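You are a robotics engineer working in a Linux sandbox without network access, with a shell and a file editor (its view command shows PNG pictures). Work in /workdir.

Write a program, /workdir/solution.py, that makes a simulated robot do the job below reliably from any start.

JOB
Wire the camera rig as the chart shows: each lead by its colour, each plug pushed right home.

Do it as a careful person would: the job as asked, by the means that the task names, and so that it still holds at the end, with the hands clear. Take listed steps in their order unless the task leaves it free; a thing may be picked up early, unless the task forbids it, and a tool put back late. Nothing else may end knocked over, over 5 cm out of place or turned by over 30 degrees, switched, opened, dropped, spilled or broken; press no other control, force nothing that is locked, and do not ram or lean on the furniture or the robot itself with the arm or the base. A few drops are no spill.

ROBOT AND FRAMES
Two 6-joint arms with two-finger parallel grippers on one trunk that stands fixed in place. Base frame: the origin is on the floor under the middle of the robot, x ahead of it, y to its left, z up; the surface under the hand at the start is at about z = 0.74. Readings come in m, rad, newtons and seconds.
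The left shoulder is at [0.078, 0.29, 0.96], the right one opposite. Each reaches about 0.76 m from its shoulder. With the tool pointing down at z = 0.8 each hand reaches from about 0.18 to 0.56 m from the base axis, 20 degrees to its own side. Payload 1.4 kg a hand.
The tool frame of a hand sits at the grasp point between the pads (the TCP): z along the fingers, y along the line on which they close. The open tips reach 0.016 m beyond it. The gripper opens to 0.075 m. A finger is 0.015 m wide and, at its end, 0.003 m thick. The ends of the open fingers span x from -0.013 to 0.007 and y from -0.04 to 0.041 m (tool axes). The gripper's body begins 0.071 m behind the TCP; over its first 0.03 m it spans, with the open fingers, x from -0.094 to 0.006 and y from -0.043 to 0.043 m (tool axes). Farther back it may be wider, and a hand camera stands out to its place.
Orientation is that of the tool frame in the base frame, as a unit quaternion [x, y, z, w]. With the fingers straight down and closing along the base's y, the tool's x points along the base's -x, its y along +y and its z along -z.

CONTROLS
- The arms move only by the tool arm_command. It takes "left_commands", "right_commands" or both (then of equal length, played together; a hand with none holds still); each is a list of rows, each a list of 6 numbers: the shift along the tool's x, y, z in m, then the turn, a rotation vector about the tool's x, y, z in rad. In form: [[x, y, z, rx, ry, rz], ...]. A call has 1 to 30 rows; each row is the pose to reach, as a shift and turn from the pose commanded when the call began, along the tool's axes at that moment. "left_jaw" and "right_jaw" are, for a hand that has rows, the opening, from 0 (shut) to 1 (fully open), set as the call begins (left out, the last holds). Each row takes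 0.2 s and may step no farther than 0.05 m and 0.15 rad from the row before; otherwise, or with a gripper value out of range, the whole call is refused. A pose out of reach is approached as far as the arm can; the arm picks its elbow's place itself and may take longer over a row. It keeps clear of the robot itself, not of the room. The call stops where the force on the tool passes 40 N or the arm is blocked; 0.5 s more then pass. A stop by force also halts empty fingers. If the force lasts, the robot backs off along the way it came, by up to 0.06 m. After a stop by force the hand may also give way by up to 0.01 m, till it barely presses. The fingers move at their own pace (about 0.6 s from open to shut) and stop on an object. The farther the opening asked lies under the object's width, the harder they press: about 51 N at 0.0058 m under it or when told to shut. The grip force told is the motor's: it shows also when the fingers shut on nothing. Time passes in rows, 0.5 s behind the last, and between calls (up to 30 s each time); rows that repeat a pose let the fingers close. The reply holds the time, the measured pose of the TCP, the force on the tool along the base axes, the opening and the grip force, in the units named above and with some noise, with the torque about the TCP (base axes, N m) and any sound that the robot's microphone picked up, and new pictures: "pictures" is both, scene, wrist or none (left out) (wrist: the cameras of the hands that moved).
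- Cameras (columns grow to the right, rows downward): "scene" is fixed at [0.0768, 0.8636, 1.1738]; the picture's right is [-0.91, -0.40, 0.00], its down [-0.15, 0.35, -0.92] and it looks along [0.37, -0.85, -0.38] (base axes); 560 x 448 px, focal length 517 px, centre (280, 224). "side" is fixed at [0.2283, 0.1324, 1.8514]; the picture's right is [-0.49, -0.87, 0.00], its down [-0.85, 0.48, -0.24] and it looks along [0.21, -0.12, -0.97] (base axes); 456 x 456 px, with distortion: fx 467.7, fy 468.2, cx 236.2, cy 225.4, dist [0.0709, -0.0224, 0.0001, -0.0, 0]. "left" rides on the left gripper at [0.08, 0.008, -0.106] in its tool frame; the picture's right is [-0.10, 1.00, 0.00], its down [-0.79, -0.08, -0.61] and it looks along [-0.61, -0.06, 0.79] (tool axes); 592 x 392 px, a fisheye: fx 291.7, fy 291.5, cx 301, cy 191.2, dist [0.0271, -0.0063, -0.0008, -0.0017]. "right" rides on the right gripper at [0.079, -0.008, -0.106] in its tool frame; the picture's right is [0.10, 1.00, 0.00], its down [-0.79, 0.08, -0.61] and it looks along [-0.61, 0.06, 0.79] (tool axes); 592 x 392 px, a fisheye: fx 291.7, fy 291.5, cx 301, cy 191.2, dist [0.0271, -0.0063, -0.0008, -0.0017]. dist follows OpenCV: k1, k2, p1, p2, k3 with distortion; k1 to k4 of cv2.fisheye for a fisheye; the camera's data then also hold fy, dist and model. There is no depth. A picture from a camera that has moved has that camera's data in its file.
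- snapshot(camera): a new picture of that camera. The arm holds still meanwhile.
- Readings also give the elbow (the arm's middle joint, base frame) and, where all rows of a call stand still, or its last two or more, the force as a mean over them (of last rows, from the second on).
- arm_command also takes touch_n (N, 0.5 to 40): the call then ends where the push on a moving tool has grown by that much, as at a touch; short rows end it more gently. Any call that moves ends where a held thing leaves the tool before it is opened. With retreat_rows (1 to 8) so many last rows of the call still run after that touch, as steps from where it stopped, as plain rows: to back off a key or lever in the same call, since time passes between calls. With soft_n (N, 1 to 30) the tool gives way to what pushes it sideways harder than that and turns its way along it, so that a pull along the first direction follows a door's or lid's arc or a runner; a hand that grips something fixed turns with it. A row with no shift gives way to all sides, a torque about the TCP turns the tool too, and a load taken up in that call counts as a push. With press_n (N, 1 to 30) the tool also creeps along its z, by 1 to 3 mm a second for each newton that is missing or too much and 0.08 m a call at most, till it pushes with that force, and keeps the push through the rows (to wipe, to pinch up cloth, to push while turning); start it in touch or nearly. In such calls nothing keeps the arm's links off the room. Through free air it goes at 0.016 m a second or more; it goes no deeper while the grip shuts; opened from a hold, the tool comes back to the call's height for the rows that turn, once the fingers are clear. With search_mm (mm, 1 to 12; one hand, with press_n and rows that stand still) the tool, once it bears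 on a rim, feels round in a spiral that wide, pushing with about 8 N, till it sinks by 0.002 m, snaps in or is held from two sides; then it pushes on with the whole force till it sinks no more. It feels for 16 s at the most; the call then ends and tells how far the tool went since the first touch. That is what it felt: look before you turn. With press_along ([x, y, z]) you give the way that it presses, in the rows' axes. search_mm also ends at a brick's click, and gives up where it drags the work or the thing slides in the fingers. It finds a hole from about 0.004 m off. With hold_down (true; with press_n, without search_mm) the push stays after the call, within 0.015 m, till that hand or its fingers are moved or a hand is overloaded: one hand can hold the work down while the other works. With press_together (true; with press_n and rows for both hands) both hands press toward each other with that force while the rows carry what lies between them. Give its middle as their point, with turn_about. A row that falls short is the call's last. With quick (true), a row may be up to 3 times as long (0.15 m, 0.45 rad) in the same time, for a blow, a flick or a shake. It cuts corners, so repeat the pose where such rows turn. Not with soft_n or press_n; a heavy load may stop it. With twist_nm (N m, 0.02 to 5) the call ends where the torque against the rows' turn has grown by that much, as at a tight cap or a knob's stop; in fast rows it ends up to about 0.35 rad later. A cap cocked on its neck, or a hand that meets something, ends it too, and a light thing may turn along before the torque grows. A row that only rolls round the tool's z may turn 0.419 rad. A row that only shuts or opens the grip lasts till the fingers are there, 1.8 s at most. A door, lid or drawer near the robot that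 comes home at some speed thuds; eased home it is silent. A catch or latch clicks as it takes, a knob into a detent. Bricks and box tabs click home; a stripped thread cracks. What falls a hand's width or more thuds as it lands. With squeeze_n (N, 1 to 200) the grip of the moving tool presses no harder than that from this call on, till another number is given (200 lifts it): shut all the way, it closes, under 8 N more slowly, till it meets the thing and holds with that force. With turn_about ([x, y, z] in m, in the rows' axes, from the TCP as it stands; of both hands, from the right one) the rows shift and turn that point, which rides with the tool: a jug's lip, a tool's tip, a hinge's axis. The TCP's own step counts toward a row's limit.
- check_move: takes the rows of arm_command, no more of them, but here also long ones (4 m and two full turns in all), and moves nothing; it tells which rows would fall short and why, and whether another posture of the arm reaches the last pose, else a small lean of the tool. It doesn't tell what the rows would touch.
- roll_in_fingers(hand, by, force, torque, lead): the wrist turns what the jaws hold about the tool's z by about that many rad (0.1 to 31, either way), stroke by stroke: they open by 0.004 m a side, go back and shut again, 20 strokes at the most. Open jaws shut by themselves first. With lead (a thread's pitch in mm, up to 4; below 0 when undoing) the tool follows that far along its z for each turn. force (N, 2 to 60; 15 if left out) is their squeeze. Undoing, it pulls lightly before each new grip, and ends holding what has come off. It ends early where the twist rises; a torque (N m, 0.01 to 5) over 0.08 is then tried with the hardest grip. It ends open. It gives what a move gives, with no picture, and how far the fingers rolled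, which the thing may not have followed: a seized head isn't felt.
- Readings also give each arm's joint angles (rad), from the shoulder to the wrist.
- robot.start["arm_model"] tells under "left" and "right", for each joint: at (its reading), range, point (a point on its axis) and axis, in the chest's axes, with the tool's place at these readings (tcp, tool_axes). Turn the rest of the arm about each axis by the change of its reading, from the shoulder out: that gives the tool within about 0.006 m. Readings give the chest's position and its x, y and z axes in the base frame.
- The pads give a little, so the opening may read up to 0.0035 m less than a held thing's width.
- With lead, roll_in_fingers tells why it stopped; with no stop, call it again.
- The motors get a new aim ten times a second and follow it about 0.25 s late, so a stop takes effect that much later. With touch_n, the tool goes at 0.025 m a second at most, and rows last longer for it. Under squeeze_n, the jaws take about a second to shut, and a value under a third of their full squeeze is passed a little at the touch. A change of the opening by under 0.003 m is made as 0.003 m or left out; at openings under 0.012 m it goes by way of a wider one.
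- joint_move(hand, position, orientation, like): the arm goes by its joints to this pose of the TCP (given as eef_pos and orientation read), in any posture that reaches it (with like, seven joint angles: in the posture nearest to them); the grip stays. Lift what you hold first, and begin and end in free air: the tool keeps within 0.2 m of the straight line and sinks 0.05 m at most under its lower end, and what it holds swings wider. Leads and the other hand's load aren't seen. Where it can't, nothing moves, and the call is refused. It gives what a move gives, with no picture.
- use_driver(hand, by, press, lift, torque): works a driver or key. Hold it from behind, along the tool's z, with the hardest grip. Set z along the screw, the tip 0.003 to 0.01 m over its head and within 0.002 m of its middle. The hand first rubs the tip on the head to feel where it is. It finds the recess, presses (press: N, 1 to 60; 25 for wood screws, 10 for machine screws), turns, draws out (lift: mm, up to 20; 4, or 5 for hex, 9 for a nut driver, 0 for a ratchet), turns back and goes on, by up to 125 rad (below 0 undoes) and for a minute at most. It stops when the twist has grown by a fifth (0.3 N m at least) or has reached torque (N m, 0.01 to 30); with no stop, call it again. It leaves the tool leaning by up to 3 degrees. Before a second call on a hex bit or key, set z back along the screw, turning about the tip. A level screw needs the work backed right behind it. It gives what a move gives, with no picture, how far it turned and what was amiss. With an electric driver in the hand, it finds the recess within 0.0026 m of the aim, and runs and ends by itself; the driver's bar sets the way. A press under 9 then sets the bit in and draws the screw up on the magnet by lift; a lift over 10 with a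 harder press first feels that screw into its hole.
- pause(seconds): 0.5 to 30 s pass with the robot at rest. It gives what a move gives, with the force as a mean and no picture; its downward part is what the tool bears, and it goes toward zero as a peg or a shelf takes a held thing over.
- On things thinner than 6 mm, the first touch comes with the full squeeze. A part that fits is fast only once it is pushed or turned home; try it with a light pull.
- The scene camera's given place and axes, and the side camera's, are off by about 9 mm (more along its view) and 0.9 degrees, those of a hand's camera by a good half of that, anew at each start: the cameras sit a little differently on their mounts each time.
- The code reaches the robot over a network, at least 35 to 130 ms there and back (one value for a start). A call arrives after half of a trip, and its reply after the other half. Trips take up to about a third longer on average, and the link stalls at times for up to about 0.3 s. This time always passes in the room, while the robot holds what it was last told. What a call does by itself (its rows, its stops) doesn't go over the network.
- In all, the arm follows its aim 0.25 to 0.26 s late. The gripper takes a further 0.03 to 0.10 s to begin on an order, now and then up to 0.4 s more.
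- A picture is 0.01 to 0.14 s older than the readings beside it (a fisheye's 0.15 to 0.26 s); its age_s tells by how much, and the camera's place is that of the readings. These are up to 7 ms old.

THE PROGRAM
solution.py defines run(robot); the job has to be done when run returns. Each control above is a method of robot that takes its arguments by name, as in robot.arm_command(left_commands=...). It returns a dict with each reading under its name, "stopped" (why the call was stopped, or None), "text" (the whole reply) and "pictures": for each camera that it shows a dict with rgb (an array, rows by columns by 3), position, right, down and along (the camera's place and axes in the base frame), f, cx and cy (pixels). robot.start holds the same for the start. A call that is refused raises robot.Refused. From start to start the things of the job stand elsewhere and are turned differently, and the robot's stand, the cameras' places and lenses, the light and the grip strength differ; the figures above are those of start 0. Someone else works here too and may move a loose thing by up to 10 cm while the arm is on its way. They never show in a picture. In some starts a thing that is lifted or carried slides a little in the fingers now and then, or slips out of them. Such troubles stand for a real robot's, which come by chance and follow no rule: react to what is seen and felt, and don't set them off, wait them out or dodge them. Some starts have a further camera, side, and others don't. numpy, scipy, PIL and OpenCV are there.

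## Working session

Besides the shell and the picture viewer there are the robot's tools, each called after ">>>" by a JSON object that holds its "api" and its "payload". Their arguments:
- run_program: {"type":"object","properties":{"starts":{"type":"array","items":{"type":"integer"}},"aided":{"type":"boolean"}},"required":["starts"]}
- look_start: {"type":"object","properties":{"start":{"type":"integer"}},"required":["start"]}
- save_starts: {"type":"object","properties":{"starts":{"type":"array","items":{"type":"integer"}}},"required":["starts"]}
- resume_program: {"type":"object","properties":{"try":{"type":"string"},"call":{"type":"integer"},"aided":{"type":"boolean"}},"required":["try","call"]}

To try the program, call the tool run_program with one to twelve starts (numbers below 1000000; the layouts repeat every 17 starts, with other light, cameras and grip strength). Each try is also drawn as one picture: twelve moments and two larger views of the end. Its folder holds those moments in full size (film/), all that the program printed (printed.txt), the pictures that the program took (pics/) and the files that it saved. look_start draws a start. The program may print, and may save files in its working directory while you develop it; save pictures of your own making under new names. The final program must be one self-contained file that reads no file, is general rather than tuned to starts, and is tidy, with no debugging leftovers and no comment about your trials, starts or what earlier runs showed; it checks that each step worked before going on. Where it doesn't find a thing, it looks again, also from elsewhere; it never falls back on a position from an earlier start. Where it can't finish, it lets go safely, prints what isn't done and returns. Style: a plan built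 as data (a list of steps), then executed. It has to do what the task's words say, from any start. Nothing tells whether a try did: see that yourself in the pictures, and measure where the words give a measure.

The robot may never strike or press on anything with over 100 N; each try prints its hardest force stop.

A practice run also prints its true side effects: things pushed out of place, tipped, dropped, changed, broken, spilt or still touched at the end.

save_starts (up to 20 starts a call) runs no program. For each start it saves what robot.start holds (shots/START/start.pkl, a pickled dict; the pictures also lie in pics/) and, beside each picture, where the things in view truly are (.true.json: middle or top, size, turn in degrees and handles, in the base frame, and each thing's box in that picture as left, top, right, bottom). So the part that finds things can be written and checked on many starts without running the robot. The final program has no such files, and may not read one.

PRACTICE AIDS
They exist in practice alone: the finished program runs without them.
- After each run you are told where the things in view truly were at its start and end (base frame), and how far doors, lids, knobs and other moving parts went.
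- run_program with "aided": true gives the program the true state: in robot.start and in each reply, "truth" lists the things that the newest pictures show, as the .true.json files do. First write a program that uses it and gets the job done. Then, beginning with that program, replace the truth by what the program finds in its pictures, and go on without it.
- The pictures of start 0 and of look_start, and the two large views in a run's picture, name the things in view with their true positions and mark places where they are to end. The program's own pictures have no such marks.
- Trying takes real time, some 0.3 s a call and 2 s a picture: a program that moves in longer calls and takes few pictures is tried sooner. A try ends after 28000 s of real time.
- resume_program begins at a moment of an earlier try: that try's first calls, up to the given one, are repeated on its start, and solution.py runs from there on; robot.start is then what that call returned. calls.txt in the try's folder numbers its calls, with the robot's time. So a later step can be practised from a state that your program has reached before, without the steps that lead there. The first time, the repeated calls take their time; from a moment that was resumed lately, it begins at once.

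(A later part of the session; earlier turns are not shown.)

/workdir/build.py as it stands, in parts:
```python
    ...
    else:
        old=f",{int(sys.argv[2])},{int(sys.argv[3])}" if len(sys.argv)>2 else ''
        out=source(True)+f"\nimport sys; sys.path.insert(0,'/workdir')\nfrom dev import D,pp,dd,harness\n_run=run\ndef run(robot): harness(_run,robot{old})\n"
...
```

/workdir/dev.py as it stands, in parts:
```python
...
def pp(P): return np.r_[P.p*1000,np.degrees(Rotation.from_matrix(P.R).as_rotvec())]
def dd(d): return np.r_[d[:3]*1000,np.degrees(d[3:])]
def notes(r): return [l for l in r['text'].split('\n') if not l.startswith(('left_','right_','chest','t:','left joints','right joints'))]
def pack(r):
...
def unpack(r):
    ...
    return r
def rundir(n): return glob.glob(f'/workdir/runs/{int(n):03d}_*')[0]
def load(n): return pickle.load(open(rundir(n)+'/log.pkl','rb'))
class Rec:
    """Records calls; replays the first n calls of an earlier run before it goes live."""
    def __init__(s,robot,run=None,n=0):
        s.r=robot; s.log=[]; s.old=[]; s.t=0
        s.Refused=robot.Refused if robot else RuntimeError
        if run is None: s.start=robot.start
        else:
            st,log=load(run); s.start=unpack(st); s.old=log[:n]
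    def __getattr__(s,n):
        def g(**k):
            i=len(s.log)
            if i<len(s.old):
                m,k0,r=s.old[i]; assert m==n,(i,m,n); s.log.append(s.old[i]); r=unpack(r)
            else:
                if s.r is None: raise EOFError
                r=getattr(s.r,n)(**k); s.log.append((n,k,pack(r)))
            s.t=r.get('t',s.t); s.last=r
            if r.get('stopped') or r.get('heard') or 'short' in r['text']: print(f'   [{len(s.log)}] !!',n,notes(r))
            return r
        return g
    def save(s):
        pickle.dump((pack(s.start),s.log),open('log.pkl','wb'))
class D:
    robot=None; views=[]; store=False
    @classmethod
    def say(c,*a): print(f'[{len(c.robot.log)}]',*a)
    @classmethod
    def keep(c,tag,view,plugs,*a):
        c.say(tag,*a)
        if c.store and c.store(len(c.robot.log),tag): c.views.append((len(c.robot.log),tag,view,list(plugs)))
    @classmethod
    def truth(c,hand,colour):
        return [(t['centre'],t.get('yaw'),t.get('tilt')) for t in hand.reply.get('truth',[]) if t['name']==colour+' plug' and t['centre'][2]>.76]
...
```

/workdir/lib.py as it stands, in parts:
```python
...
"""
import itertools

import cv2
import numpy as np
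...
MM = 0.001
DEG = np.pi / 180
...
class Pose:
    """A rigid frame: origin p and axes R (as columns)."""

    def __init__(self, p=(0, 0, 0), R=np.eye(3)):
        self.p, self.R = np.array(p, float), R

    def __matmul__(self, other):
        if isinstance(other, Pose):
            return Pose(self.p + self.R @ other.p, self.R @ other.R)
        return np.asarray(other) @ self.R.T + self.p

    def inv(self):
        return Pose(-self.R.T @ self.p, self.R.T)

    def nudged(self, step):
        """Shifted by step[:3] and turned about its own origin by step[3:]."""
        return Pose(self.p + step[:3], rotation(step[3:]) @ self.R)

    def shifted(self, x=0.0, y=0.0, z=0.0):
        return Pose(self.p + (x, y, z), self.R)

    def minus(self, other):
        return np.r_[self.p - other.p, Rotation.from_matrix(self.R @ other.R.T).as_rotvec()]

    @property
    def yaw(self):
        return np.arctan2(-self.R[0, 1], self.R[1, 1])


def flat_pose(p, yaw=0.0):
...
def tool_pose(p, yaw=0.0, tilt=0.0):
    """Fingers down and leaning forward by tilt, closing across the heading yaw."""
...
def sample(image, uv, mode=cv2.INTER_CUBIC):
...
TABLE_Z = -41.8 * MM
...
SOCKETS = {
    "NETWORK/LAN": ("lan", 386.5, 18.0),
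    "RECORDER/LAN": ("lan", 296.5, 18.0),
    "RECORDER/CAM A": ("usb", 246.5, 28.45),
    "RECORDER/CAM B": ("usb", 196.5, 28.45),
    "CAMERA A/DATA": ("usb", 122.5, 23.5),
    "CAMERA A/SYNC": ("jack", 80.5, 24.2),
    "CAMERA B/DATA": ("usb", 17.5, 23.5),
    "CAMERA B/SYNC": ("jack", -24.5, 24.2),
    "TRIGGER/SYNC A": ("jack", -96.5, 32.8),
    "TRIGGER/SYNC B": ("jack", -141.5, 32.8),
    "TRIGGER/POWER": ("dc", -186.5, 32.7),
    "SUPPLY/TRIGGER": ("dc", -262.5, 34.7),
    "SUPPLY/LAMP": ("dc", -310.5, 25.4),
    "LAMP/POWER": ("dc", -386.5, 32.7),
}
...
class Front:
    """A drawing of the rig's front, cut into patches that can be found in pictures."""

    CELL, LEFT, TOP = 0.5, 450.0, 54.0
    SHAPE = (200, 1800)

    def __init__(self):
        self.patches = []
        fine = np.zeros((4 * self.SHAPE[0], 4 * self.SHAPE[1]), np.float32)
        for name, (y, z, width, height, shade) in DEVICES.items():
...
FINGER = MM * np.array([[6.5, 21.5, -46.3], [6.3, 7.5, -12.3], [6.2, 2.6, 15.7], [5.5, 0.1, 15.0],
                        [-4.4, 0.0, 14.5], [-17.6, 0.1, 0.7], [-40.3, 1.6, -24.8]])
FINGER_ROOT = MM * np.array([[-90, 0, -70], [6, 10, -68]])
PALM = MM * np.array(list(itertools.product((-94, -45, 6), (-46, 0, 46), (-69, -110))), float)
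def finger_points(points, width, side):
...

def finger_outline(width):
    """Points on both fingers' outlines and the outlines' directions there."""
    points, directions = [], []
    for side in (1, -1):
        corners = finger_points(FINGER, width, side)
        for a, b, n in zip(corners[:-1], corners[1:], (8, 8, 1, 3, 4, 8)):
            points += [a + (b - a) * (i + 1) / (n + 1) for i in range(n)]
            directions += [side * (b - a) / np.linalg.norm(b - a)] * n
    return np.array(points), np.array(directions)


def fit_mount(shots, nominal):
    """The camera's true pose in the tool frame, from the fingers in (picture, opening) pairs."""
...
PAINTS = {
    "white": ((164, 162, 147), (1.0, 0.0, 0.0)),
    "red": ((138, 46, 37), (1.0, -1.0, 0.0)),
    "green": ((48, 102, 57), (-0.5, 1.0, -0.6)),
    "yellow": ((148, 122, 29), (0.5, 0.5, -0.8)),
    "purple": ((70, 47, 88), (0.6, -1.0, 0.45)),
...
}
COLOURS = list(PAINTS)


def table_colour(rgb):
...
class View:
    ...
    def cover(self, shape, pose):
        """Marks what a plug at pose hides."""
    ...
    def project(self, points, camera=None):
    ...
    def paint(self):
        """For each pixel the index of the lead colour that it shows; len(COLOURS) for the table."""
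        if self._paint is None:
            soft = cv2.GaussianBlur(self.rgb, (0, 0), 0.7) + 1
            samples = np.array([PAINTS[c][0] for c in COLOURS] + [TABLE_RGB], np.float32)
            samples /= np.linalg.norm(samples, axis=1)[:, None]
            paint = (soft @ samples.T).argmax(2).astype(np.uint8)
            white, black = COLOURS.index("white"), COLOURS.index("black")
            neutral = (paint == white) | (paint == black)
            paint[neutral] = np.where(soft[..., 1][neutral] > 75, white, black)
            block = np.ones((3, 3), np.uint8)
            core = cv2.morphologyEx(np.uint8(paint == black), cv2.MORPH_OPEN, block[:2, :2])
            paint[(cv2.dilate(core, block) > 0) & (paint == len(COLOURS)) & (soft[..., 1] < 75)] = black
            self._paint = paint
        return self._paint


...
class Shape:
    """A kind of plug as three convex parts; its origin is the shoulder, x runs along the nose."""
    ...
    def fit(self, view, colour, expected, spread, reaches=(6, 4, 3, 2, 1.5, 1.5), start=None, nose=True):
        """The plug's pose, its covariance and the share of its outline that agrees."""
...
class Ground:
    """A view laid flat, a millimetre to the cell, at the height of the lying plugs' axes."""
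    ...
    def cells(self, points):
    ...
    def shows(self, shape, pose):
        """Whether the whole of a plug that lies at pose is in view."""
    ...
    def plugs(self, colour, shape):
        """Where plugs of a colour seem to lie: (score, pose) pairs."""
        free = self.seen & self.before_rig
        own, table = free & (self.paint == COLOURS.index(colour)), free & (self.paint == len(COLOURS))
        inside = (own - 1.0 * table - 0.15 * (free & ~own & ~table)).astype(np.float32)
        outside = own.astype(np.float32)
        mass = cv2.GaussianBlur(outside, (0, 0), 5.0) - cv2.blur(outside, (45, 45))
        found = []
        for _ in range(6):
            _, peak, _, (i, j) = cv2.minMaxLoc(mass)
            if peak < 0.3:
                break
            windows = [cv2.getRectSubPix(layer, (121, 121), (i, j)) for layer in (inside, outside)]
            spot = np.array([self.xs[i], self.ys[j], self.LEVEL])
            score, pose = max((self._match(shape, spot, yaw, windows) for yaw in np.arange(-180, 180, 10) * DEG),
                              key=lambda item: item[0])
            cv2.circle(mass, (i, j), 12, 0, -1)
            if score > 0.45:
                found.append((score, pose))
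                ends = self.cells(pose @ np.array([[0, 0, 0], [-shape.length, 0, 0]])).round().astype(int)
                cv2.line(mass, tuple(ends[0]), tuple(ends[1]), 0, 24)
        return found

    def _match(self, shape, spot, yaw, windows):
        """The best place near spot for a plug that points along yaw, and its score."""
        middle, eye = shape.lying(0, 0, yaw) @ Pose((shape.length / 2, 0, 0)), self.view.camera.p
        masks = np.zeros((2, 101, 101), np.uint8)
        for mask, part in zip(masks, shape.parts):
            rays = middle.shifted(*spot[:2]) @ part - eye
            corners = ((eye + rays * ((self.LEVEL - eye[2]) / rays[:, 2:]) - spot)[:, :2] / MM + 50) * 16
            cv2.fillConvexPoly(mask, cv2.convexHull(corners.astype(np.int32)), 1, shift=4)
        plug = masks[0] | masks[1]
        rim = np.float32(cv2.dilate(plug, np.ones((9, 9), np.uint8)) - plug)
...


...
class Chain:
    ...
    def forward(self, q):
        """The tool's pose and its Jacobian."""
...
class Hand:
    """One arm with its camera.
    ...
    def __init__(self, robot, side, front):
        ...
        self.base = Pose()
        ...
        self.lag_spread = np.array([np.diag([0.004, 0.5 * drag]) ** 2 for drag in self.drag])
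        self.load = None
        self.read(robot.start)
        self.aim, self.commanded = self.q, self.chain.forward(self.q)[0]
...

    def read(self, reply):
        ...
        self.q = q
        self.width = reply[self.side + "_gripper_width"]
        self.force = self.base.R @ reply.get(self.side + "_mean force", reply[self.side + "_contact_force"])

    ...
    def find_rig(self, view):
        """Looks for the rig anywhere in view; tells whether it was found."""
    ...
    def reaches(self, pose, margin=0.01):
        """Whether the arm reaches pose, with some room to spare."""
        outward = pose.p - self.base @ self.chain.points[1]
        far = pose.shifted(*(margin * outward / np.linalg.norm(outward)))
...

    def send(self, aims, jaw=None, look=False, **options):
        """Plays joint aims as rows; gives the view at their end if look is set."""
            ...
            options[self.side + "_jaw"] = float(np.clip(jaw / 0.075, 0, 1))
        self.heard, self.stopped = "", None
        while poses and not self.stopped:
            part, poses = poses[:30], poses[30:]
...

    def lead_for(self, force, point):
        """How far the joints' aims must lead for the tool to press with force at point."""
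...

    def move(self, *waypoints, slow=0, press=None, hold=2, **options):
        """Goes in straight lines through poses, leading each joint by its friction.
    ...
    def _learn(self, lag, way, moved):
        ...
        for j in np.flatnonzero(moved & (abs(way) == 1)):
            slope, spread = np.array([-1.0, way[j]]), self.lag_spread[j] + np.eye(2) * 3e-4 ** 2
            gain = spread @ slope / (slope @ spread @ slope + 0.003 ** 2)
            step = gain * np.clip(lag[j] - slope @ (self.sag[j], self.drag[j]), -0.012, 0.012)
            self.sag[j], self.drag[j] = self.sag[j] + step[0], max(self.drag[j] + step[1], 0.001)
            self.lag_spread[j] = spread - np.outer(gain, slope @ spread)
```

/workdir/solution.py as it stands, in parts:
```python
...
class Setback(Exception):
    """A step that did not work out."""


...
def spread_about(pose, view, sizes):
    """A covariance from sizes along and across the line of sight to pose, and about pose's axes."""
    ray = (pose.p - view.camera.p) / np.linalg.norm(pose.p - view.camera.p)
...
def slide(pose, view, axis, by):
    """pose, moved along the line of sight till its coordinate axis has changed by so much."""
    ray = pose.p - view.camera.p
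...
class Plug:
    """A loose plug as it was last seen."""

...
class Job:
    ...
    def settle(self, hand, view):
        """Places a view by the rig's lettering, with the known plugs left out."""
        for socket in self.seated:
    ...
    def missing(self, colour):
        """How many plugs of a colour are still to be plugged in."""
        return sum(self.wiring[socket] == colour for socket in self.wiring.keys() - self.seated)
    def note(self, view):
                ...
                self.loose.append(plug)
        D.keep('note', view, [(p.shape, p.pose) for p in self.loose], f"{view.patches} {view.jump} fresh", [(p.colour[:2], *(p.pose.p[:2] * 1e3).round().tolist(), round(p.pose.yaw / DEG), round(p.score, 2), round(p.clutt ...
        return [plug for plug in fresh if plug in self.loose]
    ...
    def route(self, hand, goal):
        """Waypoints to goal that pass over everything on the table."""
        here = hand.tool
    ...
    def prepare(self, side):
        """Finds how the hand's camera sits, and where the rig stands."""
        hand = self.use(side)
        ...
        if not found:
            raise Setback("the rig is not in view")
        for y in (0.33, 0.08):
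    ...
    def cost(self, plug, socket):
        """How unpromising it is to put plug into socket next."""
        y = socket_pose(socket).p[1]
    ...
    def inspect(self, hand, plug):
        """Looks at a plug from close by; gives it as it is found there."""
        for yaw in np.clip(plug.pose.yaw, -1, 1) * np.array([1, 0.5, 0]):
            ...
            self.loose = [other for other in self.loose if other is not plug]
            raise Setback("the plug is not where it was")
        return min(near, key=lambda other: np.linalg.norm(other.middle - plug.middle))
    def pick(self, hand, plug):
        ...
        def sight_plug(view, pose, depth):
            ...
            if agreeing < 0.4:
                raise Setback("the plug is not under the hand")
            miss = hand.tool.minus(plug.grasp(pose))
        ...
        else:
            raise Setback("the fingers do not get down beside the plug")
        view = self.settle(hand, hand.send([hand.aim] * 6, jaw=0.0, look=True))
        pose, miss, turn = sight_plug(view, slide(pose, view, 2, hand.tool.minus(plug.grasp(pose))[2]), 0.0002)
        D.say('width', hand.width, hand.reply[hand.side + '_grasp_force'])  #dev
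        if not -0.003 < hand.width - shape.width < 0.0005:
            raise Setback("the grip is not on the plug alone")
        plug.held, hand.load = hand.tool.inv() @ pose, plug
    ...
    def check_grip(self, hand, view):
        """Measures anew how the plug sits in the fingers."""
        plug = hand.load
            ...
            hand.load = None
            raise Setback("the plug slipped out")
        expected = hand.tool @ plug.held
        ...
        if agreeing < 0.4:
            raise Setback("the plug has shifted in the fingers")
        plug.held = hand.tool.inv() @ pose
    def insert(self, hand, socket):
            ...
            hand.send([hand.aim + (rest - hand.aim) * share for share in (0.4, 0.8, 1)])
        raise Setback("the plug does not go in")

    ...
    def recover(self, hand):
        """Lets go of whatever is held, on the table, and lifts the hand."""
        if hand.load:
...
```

```bash
cd /workdir && cp job.py old/job_017.py && cp lib.py old/lib_017.py && python - <<'E'
s=open('lib.py').read()

# ---- gripper solid
s=s.replace('''def finger_outline(width):''','''def gripper_points(width):
    """A cloud of points that fills the fingers and the gripper's body."""
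    finger = np.vstack([FINGER, FINGER_ROOT, FINGER[-3:] + [0, 0.003, 0]])
    return np.array([a + (b - a) * share
                     for corners in (finger_points(finger, width, 1), finger_points(finger, width, -1), PALM)
                     for a, b in itertools.combinations(corners, 2) for share in np.linspace(0, 1, 7)])


def finger_outline(width):''')

# ---- view helper
s=s.replace('''    @property
    def paint(self):
        """For each pixel''','''    def paints_at(self, points):
        """The index of the colour seen at each point, or -1 where the gripper hides it."""
        uv = self.project(points)
        return np.where(sample(self.free, uv, cv2.INTER_NEAREST), sample(self.paint, uv, cv2.INTER_NEAREST), np.int8(-1))

    @property
    def paint(self):
        """For each pixel''')
s=s.replace('COLOURS = list(PAINTS)\n','COLOURS = list(PAINTS)\nBARE = len(COLOURS)\n')
s=s.replace('(paint == len(COLOURS))','(paint == BARE)').replace('(self.paint == len(COLOURS))','(self.paint == BARE)').replace('len(COLOURS) for the table','BARE for the table')

# ---- ground: trails
old=s[s.index('            score, pose = max((self._match(shape, spot, yaw, windows)'):s.index('            cv2.circle(mass, (i, j), 12, 0, -1)')]
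s=s.replace(old,'''            matches = sorted((self._match(shape, spot, yaw, windows) for yaw in np.arange(-180, 180, 10) * DEG),
                             key=lambda item: -item[0])
            opposite = next(item for item in matches if item[1].R[:, 0] @ matches[0][1].R[:, 0] < -0.5)
            score, pose = max(matches[0], opposite,
                              key=lambda item: item[0] + 0.07 * len(self.trail(colour, shape, item[1], 4)))
''')
s=s.replace('''    def _match(self, shape, spot, yaw, windows):''','''    def trail(self, colour, shape, pose, most=14):
        """Poses along a plug's cord, from its boot on, each heading toward the plug."""
        point, heading, found = pose @ np.array([-shape.length - shape.boot, 0, 0]), pose.yaw, []
        point[2], turns = TABLE_Z + 3 * MM, np.arange(-30, 31, 3) * DEG
        for _ in range(most):
            ways = np.c_[np.cos(heading + turns), np.sin(heading + turns), 0 * turns]
            rays = point - ways[:, None] * np.arange(3, 19, 1.0)[:, None] * MM
            shares = (self.view.paints_at(rays) == COLOURS.index(colour)).mean(1)
            best = (gaussian_filter1d(shares, 2.0, mode="constant") - 0.1 * turns ** 2).argmax()
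            if shares[best] < 0.45:
                break
            point, heading = point - 6 * MM * ways[best], heading + turns[best]
            found.append(flat_pose(point, heading))
        return found

    def _match(self, shape, spot, yaw, windows):''')

# ---- hand
s=s.replace('''        """Whether the arm reaches pose, with some room to spare."""
''','''        """Whether the arm reaches pose with some room to spare, clear of the trunk and the other arm."""
        wrist = self.base.inv() @ pose @ np.array([0.05, 0, -0.16])
        if wrist[0] < 0.215 or self.sign * wrist[1] < -0.13:
            return False
''')
s=s.replace('''        self.load = None
        self.read(robot.start)''','''        self.load, self.sounds = None, []
        self.read(robot.start)''')
old=s[s.index('        self.heard, self.stopped = "", None\n'):s.index('    def lead_for')]
s=s.replace(old,'''        self.stopped = None
        while poses and not self.stopped:
            part, poses = poses[:30], poses[30:]
            options[self.side + "_commands"] = [(self.commanded.inv() @ pose).minus(Pose()).tolist() for pose in part]
            reply = self.robot.arm_command(pictures="wrist" if look and not poses else "none", **options)
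            self.read(reply)
            self.sounds += re.findall(r"[a-z]+", str(reply.get("heard", "")))
            self.aim, self.commanded, self.stopped = aims[-1], part[-1], reply["stopped"]
        if self.stopped:
            self.aim, self.commanded = self.motors, self.chain.forward(self.motors)[0]
            self.lag_spread[:, 0, 0] += 0.015 ** 2
        if look:
            pictures = (self.robot.snapshot(camera=self.side) if poses else reply)["pictures"]
            return self.view(pictures[self.side])

    def heard(self, *sounds):
        """Whether one of these sounds came since they were last asked for."""
        before, self.sounds = self.sounds, [sound for sound in self.sounds if sound not in sounds]
        return before != self.sounds

''')
s=s.replace('import itertools\n','import itertools\nimport re\n')
s=s.replace('''            gain = spread @ slope / (slope @ spread @ slope + 0.003 ** 2)
            step = gain * np.clip(lag[j] - slope @ (self.sag[j], self.drag[j]), -0.012, 0.012)
''','''            doubt = np.sqrt(slope @ spread @ slope + 0.003 ** 2)
            gain = spread @ slope / doubt ** 2
            step = gain * np.clip(lag[j] - slope @ (self.sag[j], self.drag[j]), -4 * doubt, 4 * doubt)
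''')
s=s.replace("self.lag_spread[j] + np.eye(2) * 3e-4 ** 2","self.lag_spread[j] + np.diag([6e-4, 3e-4]) ** 2")
open('lib.py','w').write(s)
E
cat > job.py <<'E'
from lib import *  #dev

# -------------------------------------------------------------- loose plugs

TILT = 27 * DEG
HOLD_AT = 23.5 * MM
ON_TABLE = np.diag([0.004, 0.004, 0.0003, 0.005, 0.005, 0.2]) ** 2
IN_SOCKET = np.diag([0.004, 0.0008, 0.0006, 0.02, 0.05, 0.03]) ** 2


def socket_pose(socket):
    return Pose((0, SOCKETS[socket][1] * MM, 0))


def spread_about(pose, view, sizes):
    """A covariance from sizes along and across the line of sight to pose, and about pose's axes."""
    ray = (pose.p - view.camera.p) / np.linalg.norm(pose.p - view.camera.p)
    along, across, *turns = np.array(sizes) ** 2
    spread = np.zeros((6, 6))
    spread[:3, :3] = across * np.eye(3) + (along - across) * np.outer(ray, ray)
    spread[3:, 3:] = pose.R @ np.diag(turns) @ pose.R.T
    return spread


def slide(pose, view, axis, by):
    """pose, moved along the line of sight till its coordinate axis has changed by so much."""
    ray = pose.p - view.camera.p
    return pose.shifted(*(ray * by / ray[axis]))


def lattice(xs, ys, z):
    return np.array([(x, y, z) for x in xs for y in ys])


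class Grip:
    """A way to take a lead with the fingertips on the table; tool is given in the plug's frame."""

    def __init__(self, shape, spot=Pose((-HOLD_AT, 0, 0)), tilt=TILT, flipped=False, clutter=0.0):
        self.spot, self.tilt, self.flipped, self.clutter = spot, tilt, flipped, clutter
        self.on_body = spot.p[0] > -shape.length
        self.width = shape.width if self.on_body else 6 * MM
        self.jaw = self.width + (7 * MM if clutter > 0.05 and self.on_body else 11 * MM)
        heading = flat_pose(spot.p, spot.yaw + np.pi * flipped)
        tool = heading @ tool_pose((-10 * MM * np.sin(tilt), 0, 0), 0, tilt)
        self.tool = tool.shifted(z=-shape.height / 2 - (tool @ FINGER)[:, 2].min())


class Plug:
    """A loose plug as it was last seen."""

    def __init__(self, colour, shape, pose, score, ground):
        self.colour, self.shape, self.pose, self.score, self.ground = colour, shape, pose, score, ground
        self.middle = pose @ np.array([-shape.length / 2, 0, 0])
        self.trail = ground.trail(colour, shape, pose)
        self.beside = ground.view.free.copy()
        for part in shape.parts:
            hull = cv2.convexHull(ground.view.project(pose @ part).round().astype(np.int32))
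            cv2.fillConvexPoly(self.beside, hull, 0)
            cv2.polylines(self.beside, [hull], True, 0, 4)
        self.grip = Grip(shape, clutter=self.clutter(Pose((-HOLD_AT, 0, 0)), shape.width))
        top = ground.view.paints_at(pose @ lattice(np.arange(-30, -2) * MM, (-0.002, 0.002), shape.height / 2))
        neutral = (COLOURS.index("white"), COLOURS.index("black"), BARE, -1)
        self.covered = float((~np.isin(top, (COLOURS.index(colour), *neutral))).mean())

    def clutter(self, spot, width):
        """The share of the room for the fingers at spot that is taken by other things."""
        gaps = width / 2 + np.arange(1.5, 9) * MM
        room = self.pose @ spot @ lattice(np.arange(-8, 8.1, 1.5) * MM, np.r_[gaps, -gaps], 0)
        room[:, 2] = TABLE_Z + 2.5 * MM
        view = self.ground.view
        shown = sample(self.beside, view.project(room), cv2.INTER_NEAREST) > 0
        return float((shown & (view.paints_at(room) != BARE)).sum() / max(shown.sum(), len(room) / 2))

    def grips(self):
        """The ways to take hold of the plug or its cord, in order to move it."""
        spots = [(Pose((-back * MM, 0, 0)), self.shape.width) for back in (10, 17, 24, 29)]
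        spots += [(Pose((-43 * MM, 0, 0)), 8 * MM)] + [(self.pose.inv() @ pose, 7 * MM) for pose in self.trail]
        for spot, width in spots:
            clutter = self.clutter(spot, width)
            for tilt, flipped in itertools.product(np.array([-12, 8, 24, 35]) * DEG, (False, True)):
                yield Grip(self.shape, spot, tilt, flipped, clutter)


# ------------------------------------------------------------------- the job

WIRING = {
    "white": ("NETWORK/LAN", "RECORDER/LAN"),
    "red": ("RECORDER/CAM A", "CAMERA A/DATA"),
    "green": ("RECORDER/CAM B", "CAMERA B/DATA"),
    "yellow": ("CAMERA A/SYNC", "TRIGGER/SYNC A"),
    "purple": ("CAMERA B/SYNC", "TRIGGER/SYNC B"),
    "black": ("TRIGGER/POWER", "SUPPLY/TRIGGER"),
    "orange": ("SUPPLY/LAMP", "LAMP/POWER"),
}
CLEAR_Z = 0.04
CARRY_Z = 0.02
# x and z of the tool, its tilt and its opening, for looks at the table
LOOKOUTS = [(-0.17, 0.09, 0, 0.0), (-0.09, 0.04, 15, 0.075), (-0.24, 0.10, -15, 0.0), (-0.12, 0.04, 32, 0.075)]
# where the nose is aimed, try by try, in mm to the left of and above a socket's middle
AIMS = [(0, 0), (0, 0), (0, 0), (0, 1.2), (0, -1.2), (1.2, 0), (-1.2, 0), (0, 0), (0, 2.2), (0, -2.2), (2.2, 0), (-2.2, 0)]
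# newtons, row by row
FEEL = (4, 8, 10, 10)
PUSHES = [(11, 21, 28, 28, 12, 4, 4), (11, 23, 32, 32, 12, 4, 4), (11, 25, 36, 36, 12, 4, 4)]


class Setback(Exception):
    """A step that did not work out."""


class Job:
    """The state of the work. Its steps may give further steps, which are then taken first."""

    def __init__(self, robot):
        self.robot, self.front = robot, Front()
        self.hands = {side: Hand(robot, side, self.front) for side in ("left", "right")}
        self.wiring = {socket: colour for colour, ends in WIRING.items() for socket in ends}
        self.shapes = {colour: Shape(SOCKETS[socket][0]) for socket, colour in self.wiring.items()}
        self.loose, self.seated, self.awkward = [], set(), set()
        self.tries, self.searches, self.checks = dict.fromkeys(self.wiring, 0), dict.fromkeys(WIRING, 0), 0
        self.tried_spots, self.checked = [], False
        self.hand = None

    # ---- moving about

    def use(self, side):
        """Makes the hand of a side the working one, with the other one out of its way."""
        if self.hand and self.hand.side != side:
            self.park(self.hand.side)
        self.hand = self.hands[side]
        return self.hand

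    def go(self, *waypoints, **options):
        view = self.hand.move(*waypoints, **options)
        if self.hand.stopped:
            raise Setback("the arm met something")
        return view

    def look(self, *waypoints, **options):
        return self.settle(self.go(*waypoints, look=True, **options))

    def settle(self, view):
        """Places a view by the rig's lettering, with the known plugs left out."""
        for socket in self.seated:
            view.cover(self.shapes[self.wiring[socket]], socket_pose(socket))
        if self.hand.load:
            view.cover(self.hand.load.shape, self.hand.tool @ self.hand.load.held)
        before = view.camera  #dev
        self.hand.sight(view)
        view.jump = dd(view.camera.minus(before))  #dev
        return view

    def route(self, goal):
        """Waypoints to goal that pass over everything on the table."""
        here = self.hand.tool
        rise = [here.shifted(z=CLEAR_Z - here.p[2])] if here.p[2] < CLEAR_Z - 0.008 else []
        drop = [goal.shifted(z=CLEAR_Z - goal.p[2])] if goal.p[2] < CLEAR_Z - 0.008 else []
        return rise + drop + [goal]

    def sides_near(self, y):
        """Both sides, first the one that is nearer to a place along the rig."""
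        place = self.hands["left"].base.inv() @ np.array([0, y, 0])
        return ("left", "right") if place[1] > 0 else ("right", "left")

    def clearance(self, points):
        """How far points stay from the devices and the seated plugs."""
        boxes = [((0.1, 0, -0.011), (0.1, 0.42, 0.05))]
        for socket in self.seated:
            shape, y = self.shapes[self.wiring[socket]], socket_pose(socket).p[1]
            boxes += [((-0.016, y, -0.001), (0.017, shape.width / 2, shape.height / 2 + 0.001)),
                      ((-0.040, y, -0.002), (0.008, 0.005, 0.006))]
        middles, halves = np.array(boxes).transpose(1, 0, 2)
        gaps = abs(points[:, None] - middles) - halves
        return (np.linalg.norm(gaps.clip(0), axis=2) + gaps.max(2).clip(None, 0)).min()

    def allows(self, side, plug, grip):
        """Whether a hand can take a grip without touching the devices or the seated plugs."""
        tool = plug.pose @ grip.tool
        return (abs(tool.yaw) < 110 * DEG and self.clearance(tool @ gripper_points(grip.jaw)) > 0.0025
                and self.hands[side].reaches(tool))

    # ---- keeping track of the plugs

    def missing(self, colour):
        """How many plugs of a colour are still to be plugged in."""
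        return sum(self.wiring[socket] == colour for socket in self.wiring.keys() - self.seated)

    def lying(self, colour):
        return [plug for plug in self.loose if plug.colour == colour]

    def note(self, view):
        """Brings the list of loose plugs up to date from a view; gives those that it shows."""
        ground, fresh = Ground(view), []
        for colour, shape in self.shapes.items():
            lenient = self.searches[colour] > 1
            for score, pose in ground.plugs(colour, shape) if self.missing(colour) else ():
                pose, _, agreeing = shape.fit(view, colour, pose, ON_TABLE, reaches=(3, 2, 1.5), nose=False)
                plug = Plug(colour, shape, flat_pose(pose.p, pose.yaw), score, ground)
                plain = ground.shows(shape, pose) and score > 0.55 and agreeing > 0.4
                if (plain and (len(plug.trail) > 1 or score > 0.7)) or (lenient and len(plug.trail) > 3):
                    fresh.append(plug)
        older = [plug for plug in self.loose if not ground.shows(plug.shape, plug.pose)]
        self.loose = []
        for plug in sorted(fresh, key=lambda plug: -plug.score) + older:
            apart = all(np.linalg.norm(plug.middle - other.middle) > 0.011 for other in self.loose)
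            if apart and len(self.lying(plug.colour)) < self.missing(plug.colour):
                self.loose.append(plug)
        D.keep('note', view, [(p.shape, p.pose) for p in self.loose], f"{view.patches} {view.jump}", ' '.join(f"{p.colour[:2]}({p.pose.p[0]*1e3:.0f},{p.pose.p[1]*1e3:.0f},{p.pose.yaw/DEG:.0f} s{p.score:.2f} c{p.grip.clutter:.2f} v{p.covered:.2f} t{len(p.trail)})" for p in fresh))  #dev
        return [plug for plug in fresh if plug in self.loose]

    def plug_in(self, view, socket):
        """The pose of the plug that is seen in a socket, or None."""
        colour, hole = self.wiring[socket], socket_pose(socket)
        shape = self.shapes[colour]
        fits = [shape.fit(view, colour, hole.shifted(-out), IN_SOCKET, reaches=(4, 3, 2, 1.5), nose=False)
                for out in (0, 0.006)]
        pose, _, agreeing = max(fits, key=lambda fit: fit[2] + 4 * fit[0].p[0].clip(None, 0))
        paints = view.paints_at(pose @ lattice(np.arange(-29, -3) * MM, (-0.003, 0, 0.003), 0.003))
        share = (paints == COLOURS.index(colour)).mean()
        D.keep('seat', view, [(shape, pose)], socket, view.patches, pp(hole.inv() @ pose), round(agreeing, 2), round(share, 2), [round(f[0].p[0] * 1e3, 1) for f in fits])  #dev
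        return pose if share > 0.5 and agreeing > 0.3 else None

    # ---- choosing what to do

    def fitter(self, plug, socket):
        """The side that can take a plug as it lies and put it into socket, or None."""
        hole = socket_pose(socket)
        for side in self.sides_near((2 * hole.p[1] + plug.middle[1]) / 3):
            if self.allows(side, plug, plug.grip) and self.hands[side].reaches(hole @ plug.grip.tool, 0.025):
                return side

    def cost(self, plug, socket):
        """How unpromising it is to put plug into socket next."""
        y, half_done = socket_pose(socket).p[1], self.missing(plug.colour) == 1
        cost = 4 * plug.grip.clutter + 8 * plug.covered + 0.6 * self.tries[socket] - 0.5 * half_done
        cost += 2 * abs(plug.middle[1] - y) - 3 * plug.middle[0] * (not half_done)
        for other in self.loose:
            x, aside = -other.middle[0], other.middle[1] - y
            if other is not plug:
                cost += np.interp(x, (0.06, 0.12, 0.22), (2.0, 1.0, 0.3)) * np.exp(-(aside / (0.02 + 0.1 * x)) ** 2)
        for other, end in itertools.product(self.lying(plug.colour), WIRING[plug.colour]):
            cost += 1.2 * ((plug.middle[1] - other.middle[1]) * (y - socket_pose(end).p[1]) < 0)
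        return cost

    def tow_grip(self, plug):
        """The best side and grip for moving a plug to a handier place."""
        def cost(grip):
            spot, heading = plug.pose @ grip.spot.p, (plug.pose @ grip.tool).yaw
            tried = sum(np.linalg.norm(spot - other) < 0.01 for other in self.tried_spots)
            return (4 * grip.clutter + 8 * abs(grip.spot.p[0] + HOLD_AT) + 0.3 * (not grip.on_body) + 0.5 * tried
                    + 0.4 * abs(grip.tilt - 20 * DEG) + 0.15 * heading ** 2)

        for grip in sorted(plug.grips(), key=cost):
            for side in self.sides_near(plug.middle[1]):
                if self.allows(side, plug, grip):
                    return side, grip
        raise Setback("there is no way to take hold of the plug")

    def free_place(self, plug, socket, least):
        """A clear place for the held plug, at least so far from where it lay; the pose of the plug there."""
        ground, hand = plug.ground, self.hand
        taken = np.where(ground.seen, ~np.isin(ground.paint, (BARE, COLOURS.index(plug.colour))), 0.2).astype(np.float32)
        lines = [other.pose @ np.array([[0, 0, 0], [-0.05, 0, 0]]) for other in self.loose]
        lines += [socket_pose(end) @ np.array([[0, 0, 0], [-0.11, 0, 0]]) for end in self.seated]
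        for line in lines:
            cv2.line(taken, *map(tuple, ground.cells(line).round().astype(int)), 1.0, 12)
        crowd = cv2.blur(taken, (61, 37))
        places = lattice(np.arange(-0.15, -0.064, 0.005), plug.middle[1] + np.arange(-0.2, 0.2, 0.005), 0)
        shifts = places[:, :2] - plug.pose.p[:2]
        costs = 6 * sample(crowd, ground.cells(places - [0.02, 0, 0]), cv2.INTER_NEAREST)
        costs += 6 * np.linalg.norm(shifts, axis=1) + 1.5 * abs(places[:, 1] - socket_pose(socket).p[1])
        costs += 2 * (np.linalg.norm(shifts, axis=1) < least)
        costs += 0 if plug.taken.on_body else 30 * (abs(shifts[:, 1]) + shifts[:, 0]).clip(0)
        fitter = self.hands[self.sides_near(socket_pose(socket).p[1])[0]]
        costs += 20 * (-fitter.sign * places[:, 1] - 0.05).clip(0)
        for (x, y, _), kept in itertools.product(places[costs.argsort()[:150]], (0, 0.3, 0.6)):
            pose = plug.shape.lying(x, y, kept * plug.pose.yaw)
            tool = pose @ plug.taken.tool
            turn = abs(tool.yaw - (plug.pose @ plug.taken.tool).yaw)
            clear = self.clearance(tool @ gripper_points(plug.taken.jaw)) > 0.004
            if turn < 170 * DEG and clear and hand.reaches(tool) and fitter.reaches(flat_pose(pose.p) @ plug.grip.tool):
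                return pose
        return plug.pose

    # ---- steps: getting ready

    def park(self, side):
        hand = self.hand = self.hands[side]
        hand.move(*self.route(hand.base @ tool_pose((0.33, 0.42 * hand.sign, 0.97), 0, 10 * DEG)), hold=0)
        self.hand = None

    def calibrate(self, side):
        """Finds how the hand's camera sits, and where the rig stands."""
        hand = self.use(side)
        shots = [(self.robot.start["pictures"][side], self.robot.start[side + "_gripper_width"])]
        for jaw in (0.075, 0.03):
            self.go(tool_pose((0.38, 0.2 * hand.sign, 0.86), 0, 20 * DEG), jaw=jaw, hold=4, look=True)
            shots.append((hand.reply["pictures"][side], hand.width))
        nominal = hand.mount  #dev
        hand.mount, _ = fit_mount(shots, hand.mount)
        view = hand.view(shots[-1][0])
        others = [(0.40, 0.12, 0.85, 28), (0.37, 0.28, 0.85, 22), (0.44, 0.2, 0.88, 20), (0.35, 0.1, 0.84, 25)]
        while not hand.find_rig(view):
            if not others:
                raise Setback("the rig is not in view")
            x, y, z, tilt = others.pop(0)
            view = self.go(hand.base @ tool_pose((x, y * hand.sign, z), 0, tilt * DEG), jaw=0.0, look=True)
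        D.keep('rig', view, [], side, 'mount', dd(hand.mount.minus(nominal)), _, view.patches, pp(hand.base.inv()))  #dev
        for y in (0.33, 0.08):
            view = self.look(tool_pose((-0.11, y * hand.sign, 0.04), 0, 25 * DEG))
            D.keep('cal', view, [], view.patches, view.jump)  #dev

    def survey(self, side):
        for y in (0.06, 0.18, 0.30, 0.42):
            self.look_out(y * self.hands[side].sign, LOOKOUTS[0], side)

    def look_out(self, y, lookout, side=None):
        x, z, tilt, jaw = lookout
        goal, side = tool_pose((x, y, z), 0, tilt * DEG), side or self.sides_near(y)[0]
        if self.hands[side].reaches(goal):
            self.use(side)
            self.note(self.look(*self.route(goal), jaw=jaw))

    # ---- steps: wiring

    def wire(self):
        """Chooses the next piece of work, till all plugs are in or nothing is left to try."""
        popped = any([hand.heard("pop") for hand in self.hands.values()])
        open_sockets = [socket for socket in self.wiring if socket not in self.seated and self.tries[socket] < 8]
        lost = [colour for colour in WIRING if len(self.lying(colour)) < self.missing(colour) and self.searches[colour] < 4]
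        choices = [(self.cost(plug, socket), socket, plug)
                   for socket in open_sockets for plug in self.lying(self.wiring[socket])]
        if self.checks < 8 and (popped or not (choices or lost or self.checked)):
            return [("check_all",), ("wire",)]
        if lost and (not choices or not self.searches[lost[0]]):
            return [("search", lost[0]), ("wire",)]
        if choices:
            _, socket, plug = min(choices, key=lambda choice: choice[:2])
            return [("approach", plug, socket), ("wire",)]

    def search(self, colour):
        """Looks from one place after another till the plugs of a colour are accounted for."""
        self.searches[colour] += 1
        D.say('===== search', colour)  #dev
        middle = np.mean([socket_pose(socket).p[1] for socket in WIRING[colour]]) + 0.03 * (self.searches[colour] - 1)
        for lookout in LOOKOUTS:
            for y in sorted(middle + np.arange(-2, 3) * 0.09, key=lambda y: y * self.hand.sign if self.hand else y)[::-1]:
                self.look_out(y, lookout)
                if len(self.lying(colour)) == self.missing(colour):
                    return
        return [("check_all",)]

    def inspect(self, plug, side):
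        """Looks at a plug from close by; gives it as it is found there."""
        hand = self.use(side)
        for _ in range(3):
            x, y = np.clip(plug.middle[0] - 0.015, -0.2, -0.065), plug.middle[1]
            goals = [tool_pose((x, y, CLEAR_Z), share * np.clip(plug.pose.yaw, -0.9, 0.9), tilt * DEG)
                     for tilt in (12, 0, -12) for share in (1, 0.5, 0)]
            goal = next((goal for goal in goals if hand.reaches(goal)), None)
            fresh = self.note(self.look(*self.route(goal), jaw=0.06)) if goal else []
            shifts = {other: np.linalg.norm(other.middle - plug.middle) for other in fresh if other.colour == plug.colour}
            if min(shifts.values(), default=1) > 0.025 and plug in self.loose:
                self.loose.remove(plug)
            if not shifts:
                break
            plug = min(shifts, key=shifts.get)
            if shifts[plug] < 0.025:
                return plug
        raise Setback("the plug is not where it was")

    def approach(self, plug, socket):
        """Plans the work on one plug: into its socket if it lies handy, else first to a better place."""
        y = socket_pose(socket).p[1]
        self.tries[socket] += 1
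        self.checked = False
        D.say('=====', plug.colour, socket, pp(plug.pose), 'try', self.tries[socket])  #dev
        for other in self.loose:
            if other is not plug and other.pose.p[0] > -0.045 and abs(other.middle[1] - y) < 0.025 and self.tries[socket] < 3:
                return self.tow(self.inspect(other, self.sides_near(y)[0]), WIRING[other.colour][0])
        plug = self.inspect(plug, self.fitter(plug, socket) or self.sides_near(plug.middle[1])[0])
        side = self.fitter(plug, socket)
        untidy = (plug.grip.clutter > 0.3 or plug.covered > 0.1) and self.tries[socket] % 3 != 0
        if not side or untidy or plug.colour in self.awkward:
            return self.tow(plug, socket)
        return [("pick", plug, plug.grip, side, socket), ("carry", socket), ("insert", socket), ("release",),
                ("confirm", socket)]

    def tow(self, plug, socket):
        self.awkward.discard(plug.colour)
        side, grip = self.tow_grip(plug)
        self.tried_spots.append(plug.pose @ grip.spot.p)
        D.say('tow', plug.colour, side, pp(grip.spot), round(grip.tilt / DEG), grip.flipped, round(grip.clutter, 2))  #dev
        return [("pick", plug, grip, side, socket), ("put_down", 0.03), ("release",), ("look_back", plug)]

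    def pick(self, plug, grip, side, socket):
        """Lowers the fingers round a plug or its cord till they touch the table, and shuts them."""
        hand, shape, pose, exact = self.use(side), plug.shape, plug.pose, grip is plug.grip
        room, lead = (grip.jaw - grip.width) / 2, np.zeros(3)

        def sight(view, pose, depth):
            spread = spread_about(pose, view, (depth, 0.004, 0.01, 0.01, 0.1))
            seen, _, agreeing = shape.fit(view, plug.colour, pose, spread, nose=False)
            D.keep('pick', view, [(shape, seen)], view.patches, view.jump, 'plug', pp(seen), round(agreeing, 2), 'off', dd(hand.tool.minus(seen @ grip.tool)), hand.force)  #dev
            if agreeing < 0.4 and exact:
                raise Setback("the plug is not under the hand")
            pose = flat_pose(seen.p, seen.yaw) if agreeing > 0.4 and grip.on_body else pose
            miss = hand.tool.minus(pose @ grip.tool)
            return pose, (pose @ grip.spot).R.T @ miss[:3], miss[5]

        for _ in range(4):
            view = self.look(*self.route(pose @ grip.tool.shifted(z=0.022)), jaw=grip.jaw)
            pose, miss, turn = sight(view, pose, 0.004)
            if abs(miss[1]) < 0.004 and abs(miss[0]) < 0.01 and abs(turn) < 5 * DEG:
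                break
        for attempt in range(4):
            goal = (pose @ grip.tool).shifted(*lead)
            view = self.settle(hand.move(goal.shifted(z=0.012), goal.shifted(z=-0.004), slow=1, press=np.zeros(6), look=True))
            lead = lead - 0.6 * np.clip(hand.tool.p - (pose @ grip.tool).p, -0.006, 0.006) * (1, 1, 0)
            pose, miss, turn = sight(view, pose, 0.004)
            if miss[2] > 0.009 and hand.force[2] > 5 and (attempt or abs(miss[1]) < room):
                break
            if miss[2] < 0.003:
                pose, miss, turn = sight(view, slide(pose, view, 2, miss[2]), 0.0002)
            if miss[2] < (0.003 if exact else 0.006) and abs(miss[1]) < room and -0.005 < miss[0] < 0.003 and abs(turn) < 6 * DEG:
                break
            lead[2] -= 0.002 * (miss[2] > 0.003 and hand.force[2] < 4)
        if miss[2] > (0.003 if exact else 0.007) or abs(miss[1]) > room + 0.002 or abs(miss[0]) > 0.006:
            self.awkward.add(plug.colour)
            raise Setback("the fingers do not get down beside the plug")
        view = self.settle(hand.send([hand.aim] * 6, jaw=0.0, look=True))
        if exact:
            pose, _, _ = sight(view, slide(pose, view, 2, hand.tool.minus(pose @ grip.tool)[2]), 0.0002)
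        D.say('width', hand.width, hand.reply[hand.side + '_grasp_force'])  #dev
        if not -0.005 < hand.width - grip.width < (0.0005 if exact else 0.004):
            self.awkward.add(plug.colour)
            raise Setback("the grip is not on the plug alone")
        plug.held, plug.taken, plug.socket, hand.load = hand.tool.inv() @ pose, grip, socket, plug
        self.loose.remove(plug)

    def way_out(self):
        """Waypoints that draw the held plug clear of the rig and raise it for carrying."""
        here, plug = self.hand.tool, self.hand.load
        outline = here @ plug.held @ np.vstack(plug.shape.parts)
        back, low = -0.056 - outline[:, 0].max(), outline[:, 2].mean() < -0.02
        overhead = any(self.clearance(outline * (1, 1, 0) + (0, 0, z)) < 0.008 for z in (-0.004, 0.004))
        ways = [here.shifted(min(back, 0), 0, 0.004 * low)] if overhead else []
        if plug.taken.on_body:
            ways.append(here.shifted(min(back, 0), 0, CARRY_Z - (here @ plug.held).p[2]))
        return ways

    def carry(self, socket):
        """Brings the held plug before its socket."""
        plug, hole = self.hand.load, socket_pose(socket)
        poses = [hole.shifted(x - plug.shape.nose, 0, z) @ plug.held.inv()
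                 for x, z in ((-0.045, CARRY_Z), (-0.018, 0.012), (-0.016, 0), (-0.009, -0.002))]
        self.check_grip(self.look(*self.way_out(), *poses, slow=1))

    def check_grip(self, view):
        """Measures anew how the plug sits in the fingers."""
        hand, plug = self.hand, self.hand.load
        if hand.width < plug.shape.width - 0.005:
            hand.load = None
            raise Setback("the plug slipped out")
        expected = hand.tool @ plug.held
        spread = spread_about(expected, view, (0.0002, 0.003, 0.01, 0.06, 0.02))
        fits = [plug.shape.fit(view, plug.colour, expected, spread, reaches=reaches, nose=False)
                for reaches in ((3, 2, 1.5, 1.5), (12, 8, 5, 3, 2, 1.5, 1.5))]
        pose, _, agreeing = fits[int(fits[1][2] > fits[0][2] + 0.04)]
        D.keep('grip', view, [(plug.shape, pose)], view.patches, view.jump, 'change', dd(pose.minus(expected)), [round(f[2], 2) for f in fits], hand.width, 'plug', pp(pose), D.truth(hand, plug.colour))  #dev
        plug.held = hand.tool.inv() @ pose
        off = (plug.held @ plug.grip.tool).minus(Pose())
        if agreeing < 0.35 or np.linalg.norm(off[:3]) > 0.011 or np.linalg.norm(off[3:]) > 10 * DEG:
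            raise Setback("the plug has shifted in the fingers")

    def nose_offset(self, socket):
        plug = self.hand.load
        return self.hand.tool @ plug.held @ np.array([plug.shape.nose, 0, 0]) - socket_pose(socket).p

    def push(self, socket, forces):
        """Presses the held plug along its socket with one force after another; tells whether it snapped home."""
        hand = self.hand
        newton, rest = hand.lead_for(np.array([1.0, 0, 0]), socket_pose(socket).p), hand.q - hand.sag
        hand.heard("snap", "click")
        view = self.settle(hand.send([rest + force * newton for force in forces], quick=True, look=True))
        D.keep('push', view, [(hand.load.shape, hand.tool @ hand.load.held)], max(forces), view.patches, view.jump, 'nose', self.nose_offset(socket) * 1e3, pp(hand.tool @ hand.load.held)[3:], hand.force, D.truth(hand, hand.load.colour), hand.sounds, hand.stopped)  #dev
        snapped = hand.heard("snap", "click")
        return snapped and not (hand.stopped and "pop" in str(hand.reply.get("heard")))

    def ease(self):
        """Takes the strain off the arm."""
        hand = self.hand
        rest = hand.motors - hand.sag
        hand.send([hand.aim + (rest - hand.aim) * share for share in (0.5, 0.9, 0.9)])

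    def insert(self, socket):
        """Sets the nose on the socket, feels whether it enters, and pushes it home."""
        hand, plug, hole, lead = self.hand, self.hand.load, socket_pose(socket), np.zeros(2)

        def tool_for(depth, aside):
            return hole.shifted(depth - plug.shape.nose, *aside) @ plug.held.inv()

        for aim in MM * np.array(AIMS):
            depth, *aside = self.nose_offset(socket)
            back = [tool_for(-0.004, aside)] if depth > -0.003 else []
            view = self.settle(hand.move(*back, tool_for(-0.006, aim + lead), tool_for(0.001, aim + lead), slow=3,
                                         press=hand.lead_for(np.array([2.0, 0, 0]), hole.p), look=True))
            self.check_grip(view)
            raw = self.nose_offset(socket)  #dev
            plug.held = hand.tool.inv() @ slide(hand.tool @ plug.held, view, 0, -self.nose_offset(socket)[0])
            miss = self.nose_offset(socket)[1:] - aim
            D.say('peck aim', aim * 1e3, 'raw', raw * 1e3, 'nose', self.nose_offset(socket) * 1e3, hand.force)  #dev
            lead -= 0.4 * np.clip(miss, -0.002, 0.002)
            if abs(miss).max() > 0.0018:
                continue
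            if self.push(socket, FEEL):
                return
            for forces, least in zip(PUSHES, (0.0007, 0.002, 0.003)):
                if self.nose_offset(socket)[0] < least:
                    break
                if self.push(socket, forces):
                    return
            self.ease()
        raise Setback("the plug does not go in")

    def release(self):
        """Opens the fingers without strain and lifts them clear."""
        hand, plug = self.hand, self.hand.load
        self.ease()
        hand.load = None
        hand.send([hand.motors - hand.sag] * 3, jaw=plug.taken.width + 0.012)
        hand.move(hand.tool.shifted(-0.004, 0, 0.02), hand.tool.shifted(-0.01, 0, CLEAR_Z - hand.tool.p[2]), hold=0)

    def put_down(self, least):
        """Lays the held plug on a clear part of the table."""
        hand, plug = self.hand, self.hand.load
        place = self.free_place(plug, plug.socket, least)
        D.say('put down', pp(place))  #dev
        goal = place @ plug.taken.tool
        over = goal.shifted(z=CARRY_Z - place.p[2] if plug.taken.on_body else 0.004)
        hand.move(*self.way_out(), over, goal.shifted(z=0.008), goal, slow=1, press=np.zeros(6))
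        plug.pose, plug.middle = place, place @ np.array([-plug.shape.length / 2, 0, 0])
        self.loose.append(plug)

    def look_back(self, plug):
        self.inspect(plug, self.hand.side)

    def confirm(self, socket):
        """Looks whether the plug has stayed in its socket."""
        self.seated.add(socket)
        view = self.look(tool_pose((-0.055, socket_pose(socket).p[1], 0.05), 0, 22 * DEG), jaw=0.06)
        if not self.plug_in(view, socket):
            return [("check", [socket])]
        self.note(view)

    def check_all(self):
        self.checks, self.checked = self.checks + 1, True
        sockets = list(SOCKETS)[::1 if self.hand and self.hand.side == "left" else -1]
        return [("check", sockets[a:b]) for a, b in ((0, 3), (3, 7), (7, 11), (11, 14))]

    def check(self, sockets):
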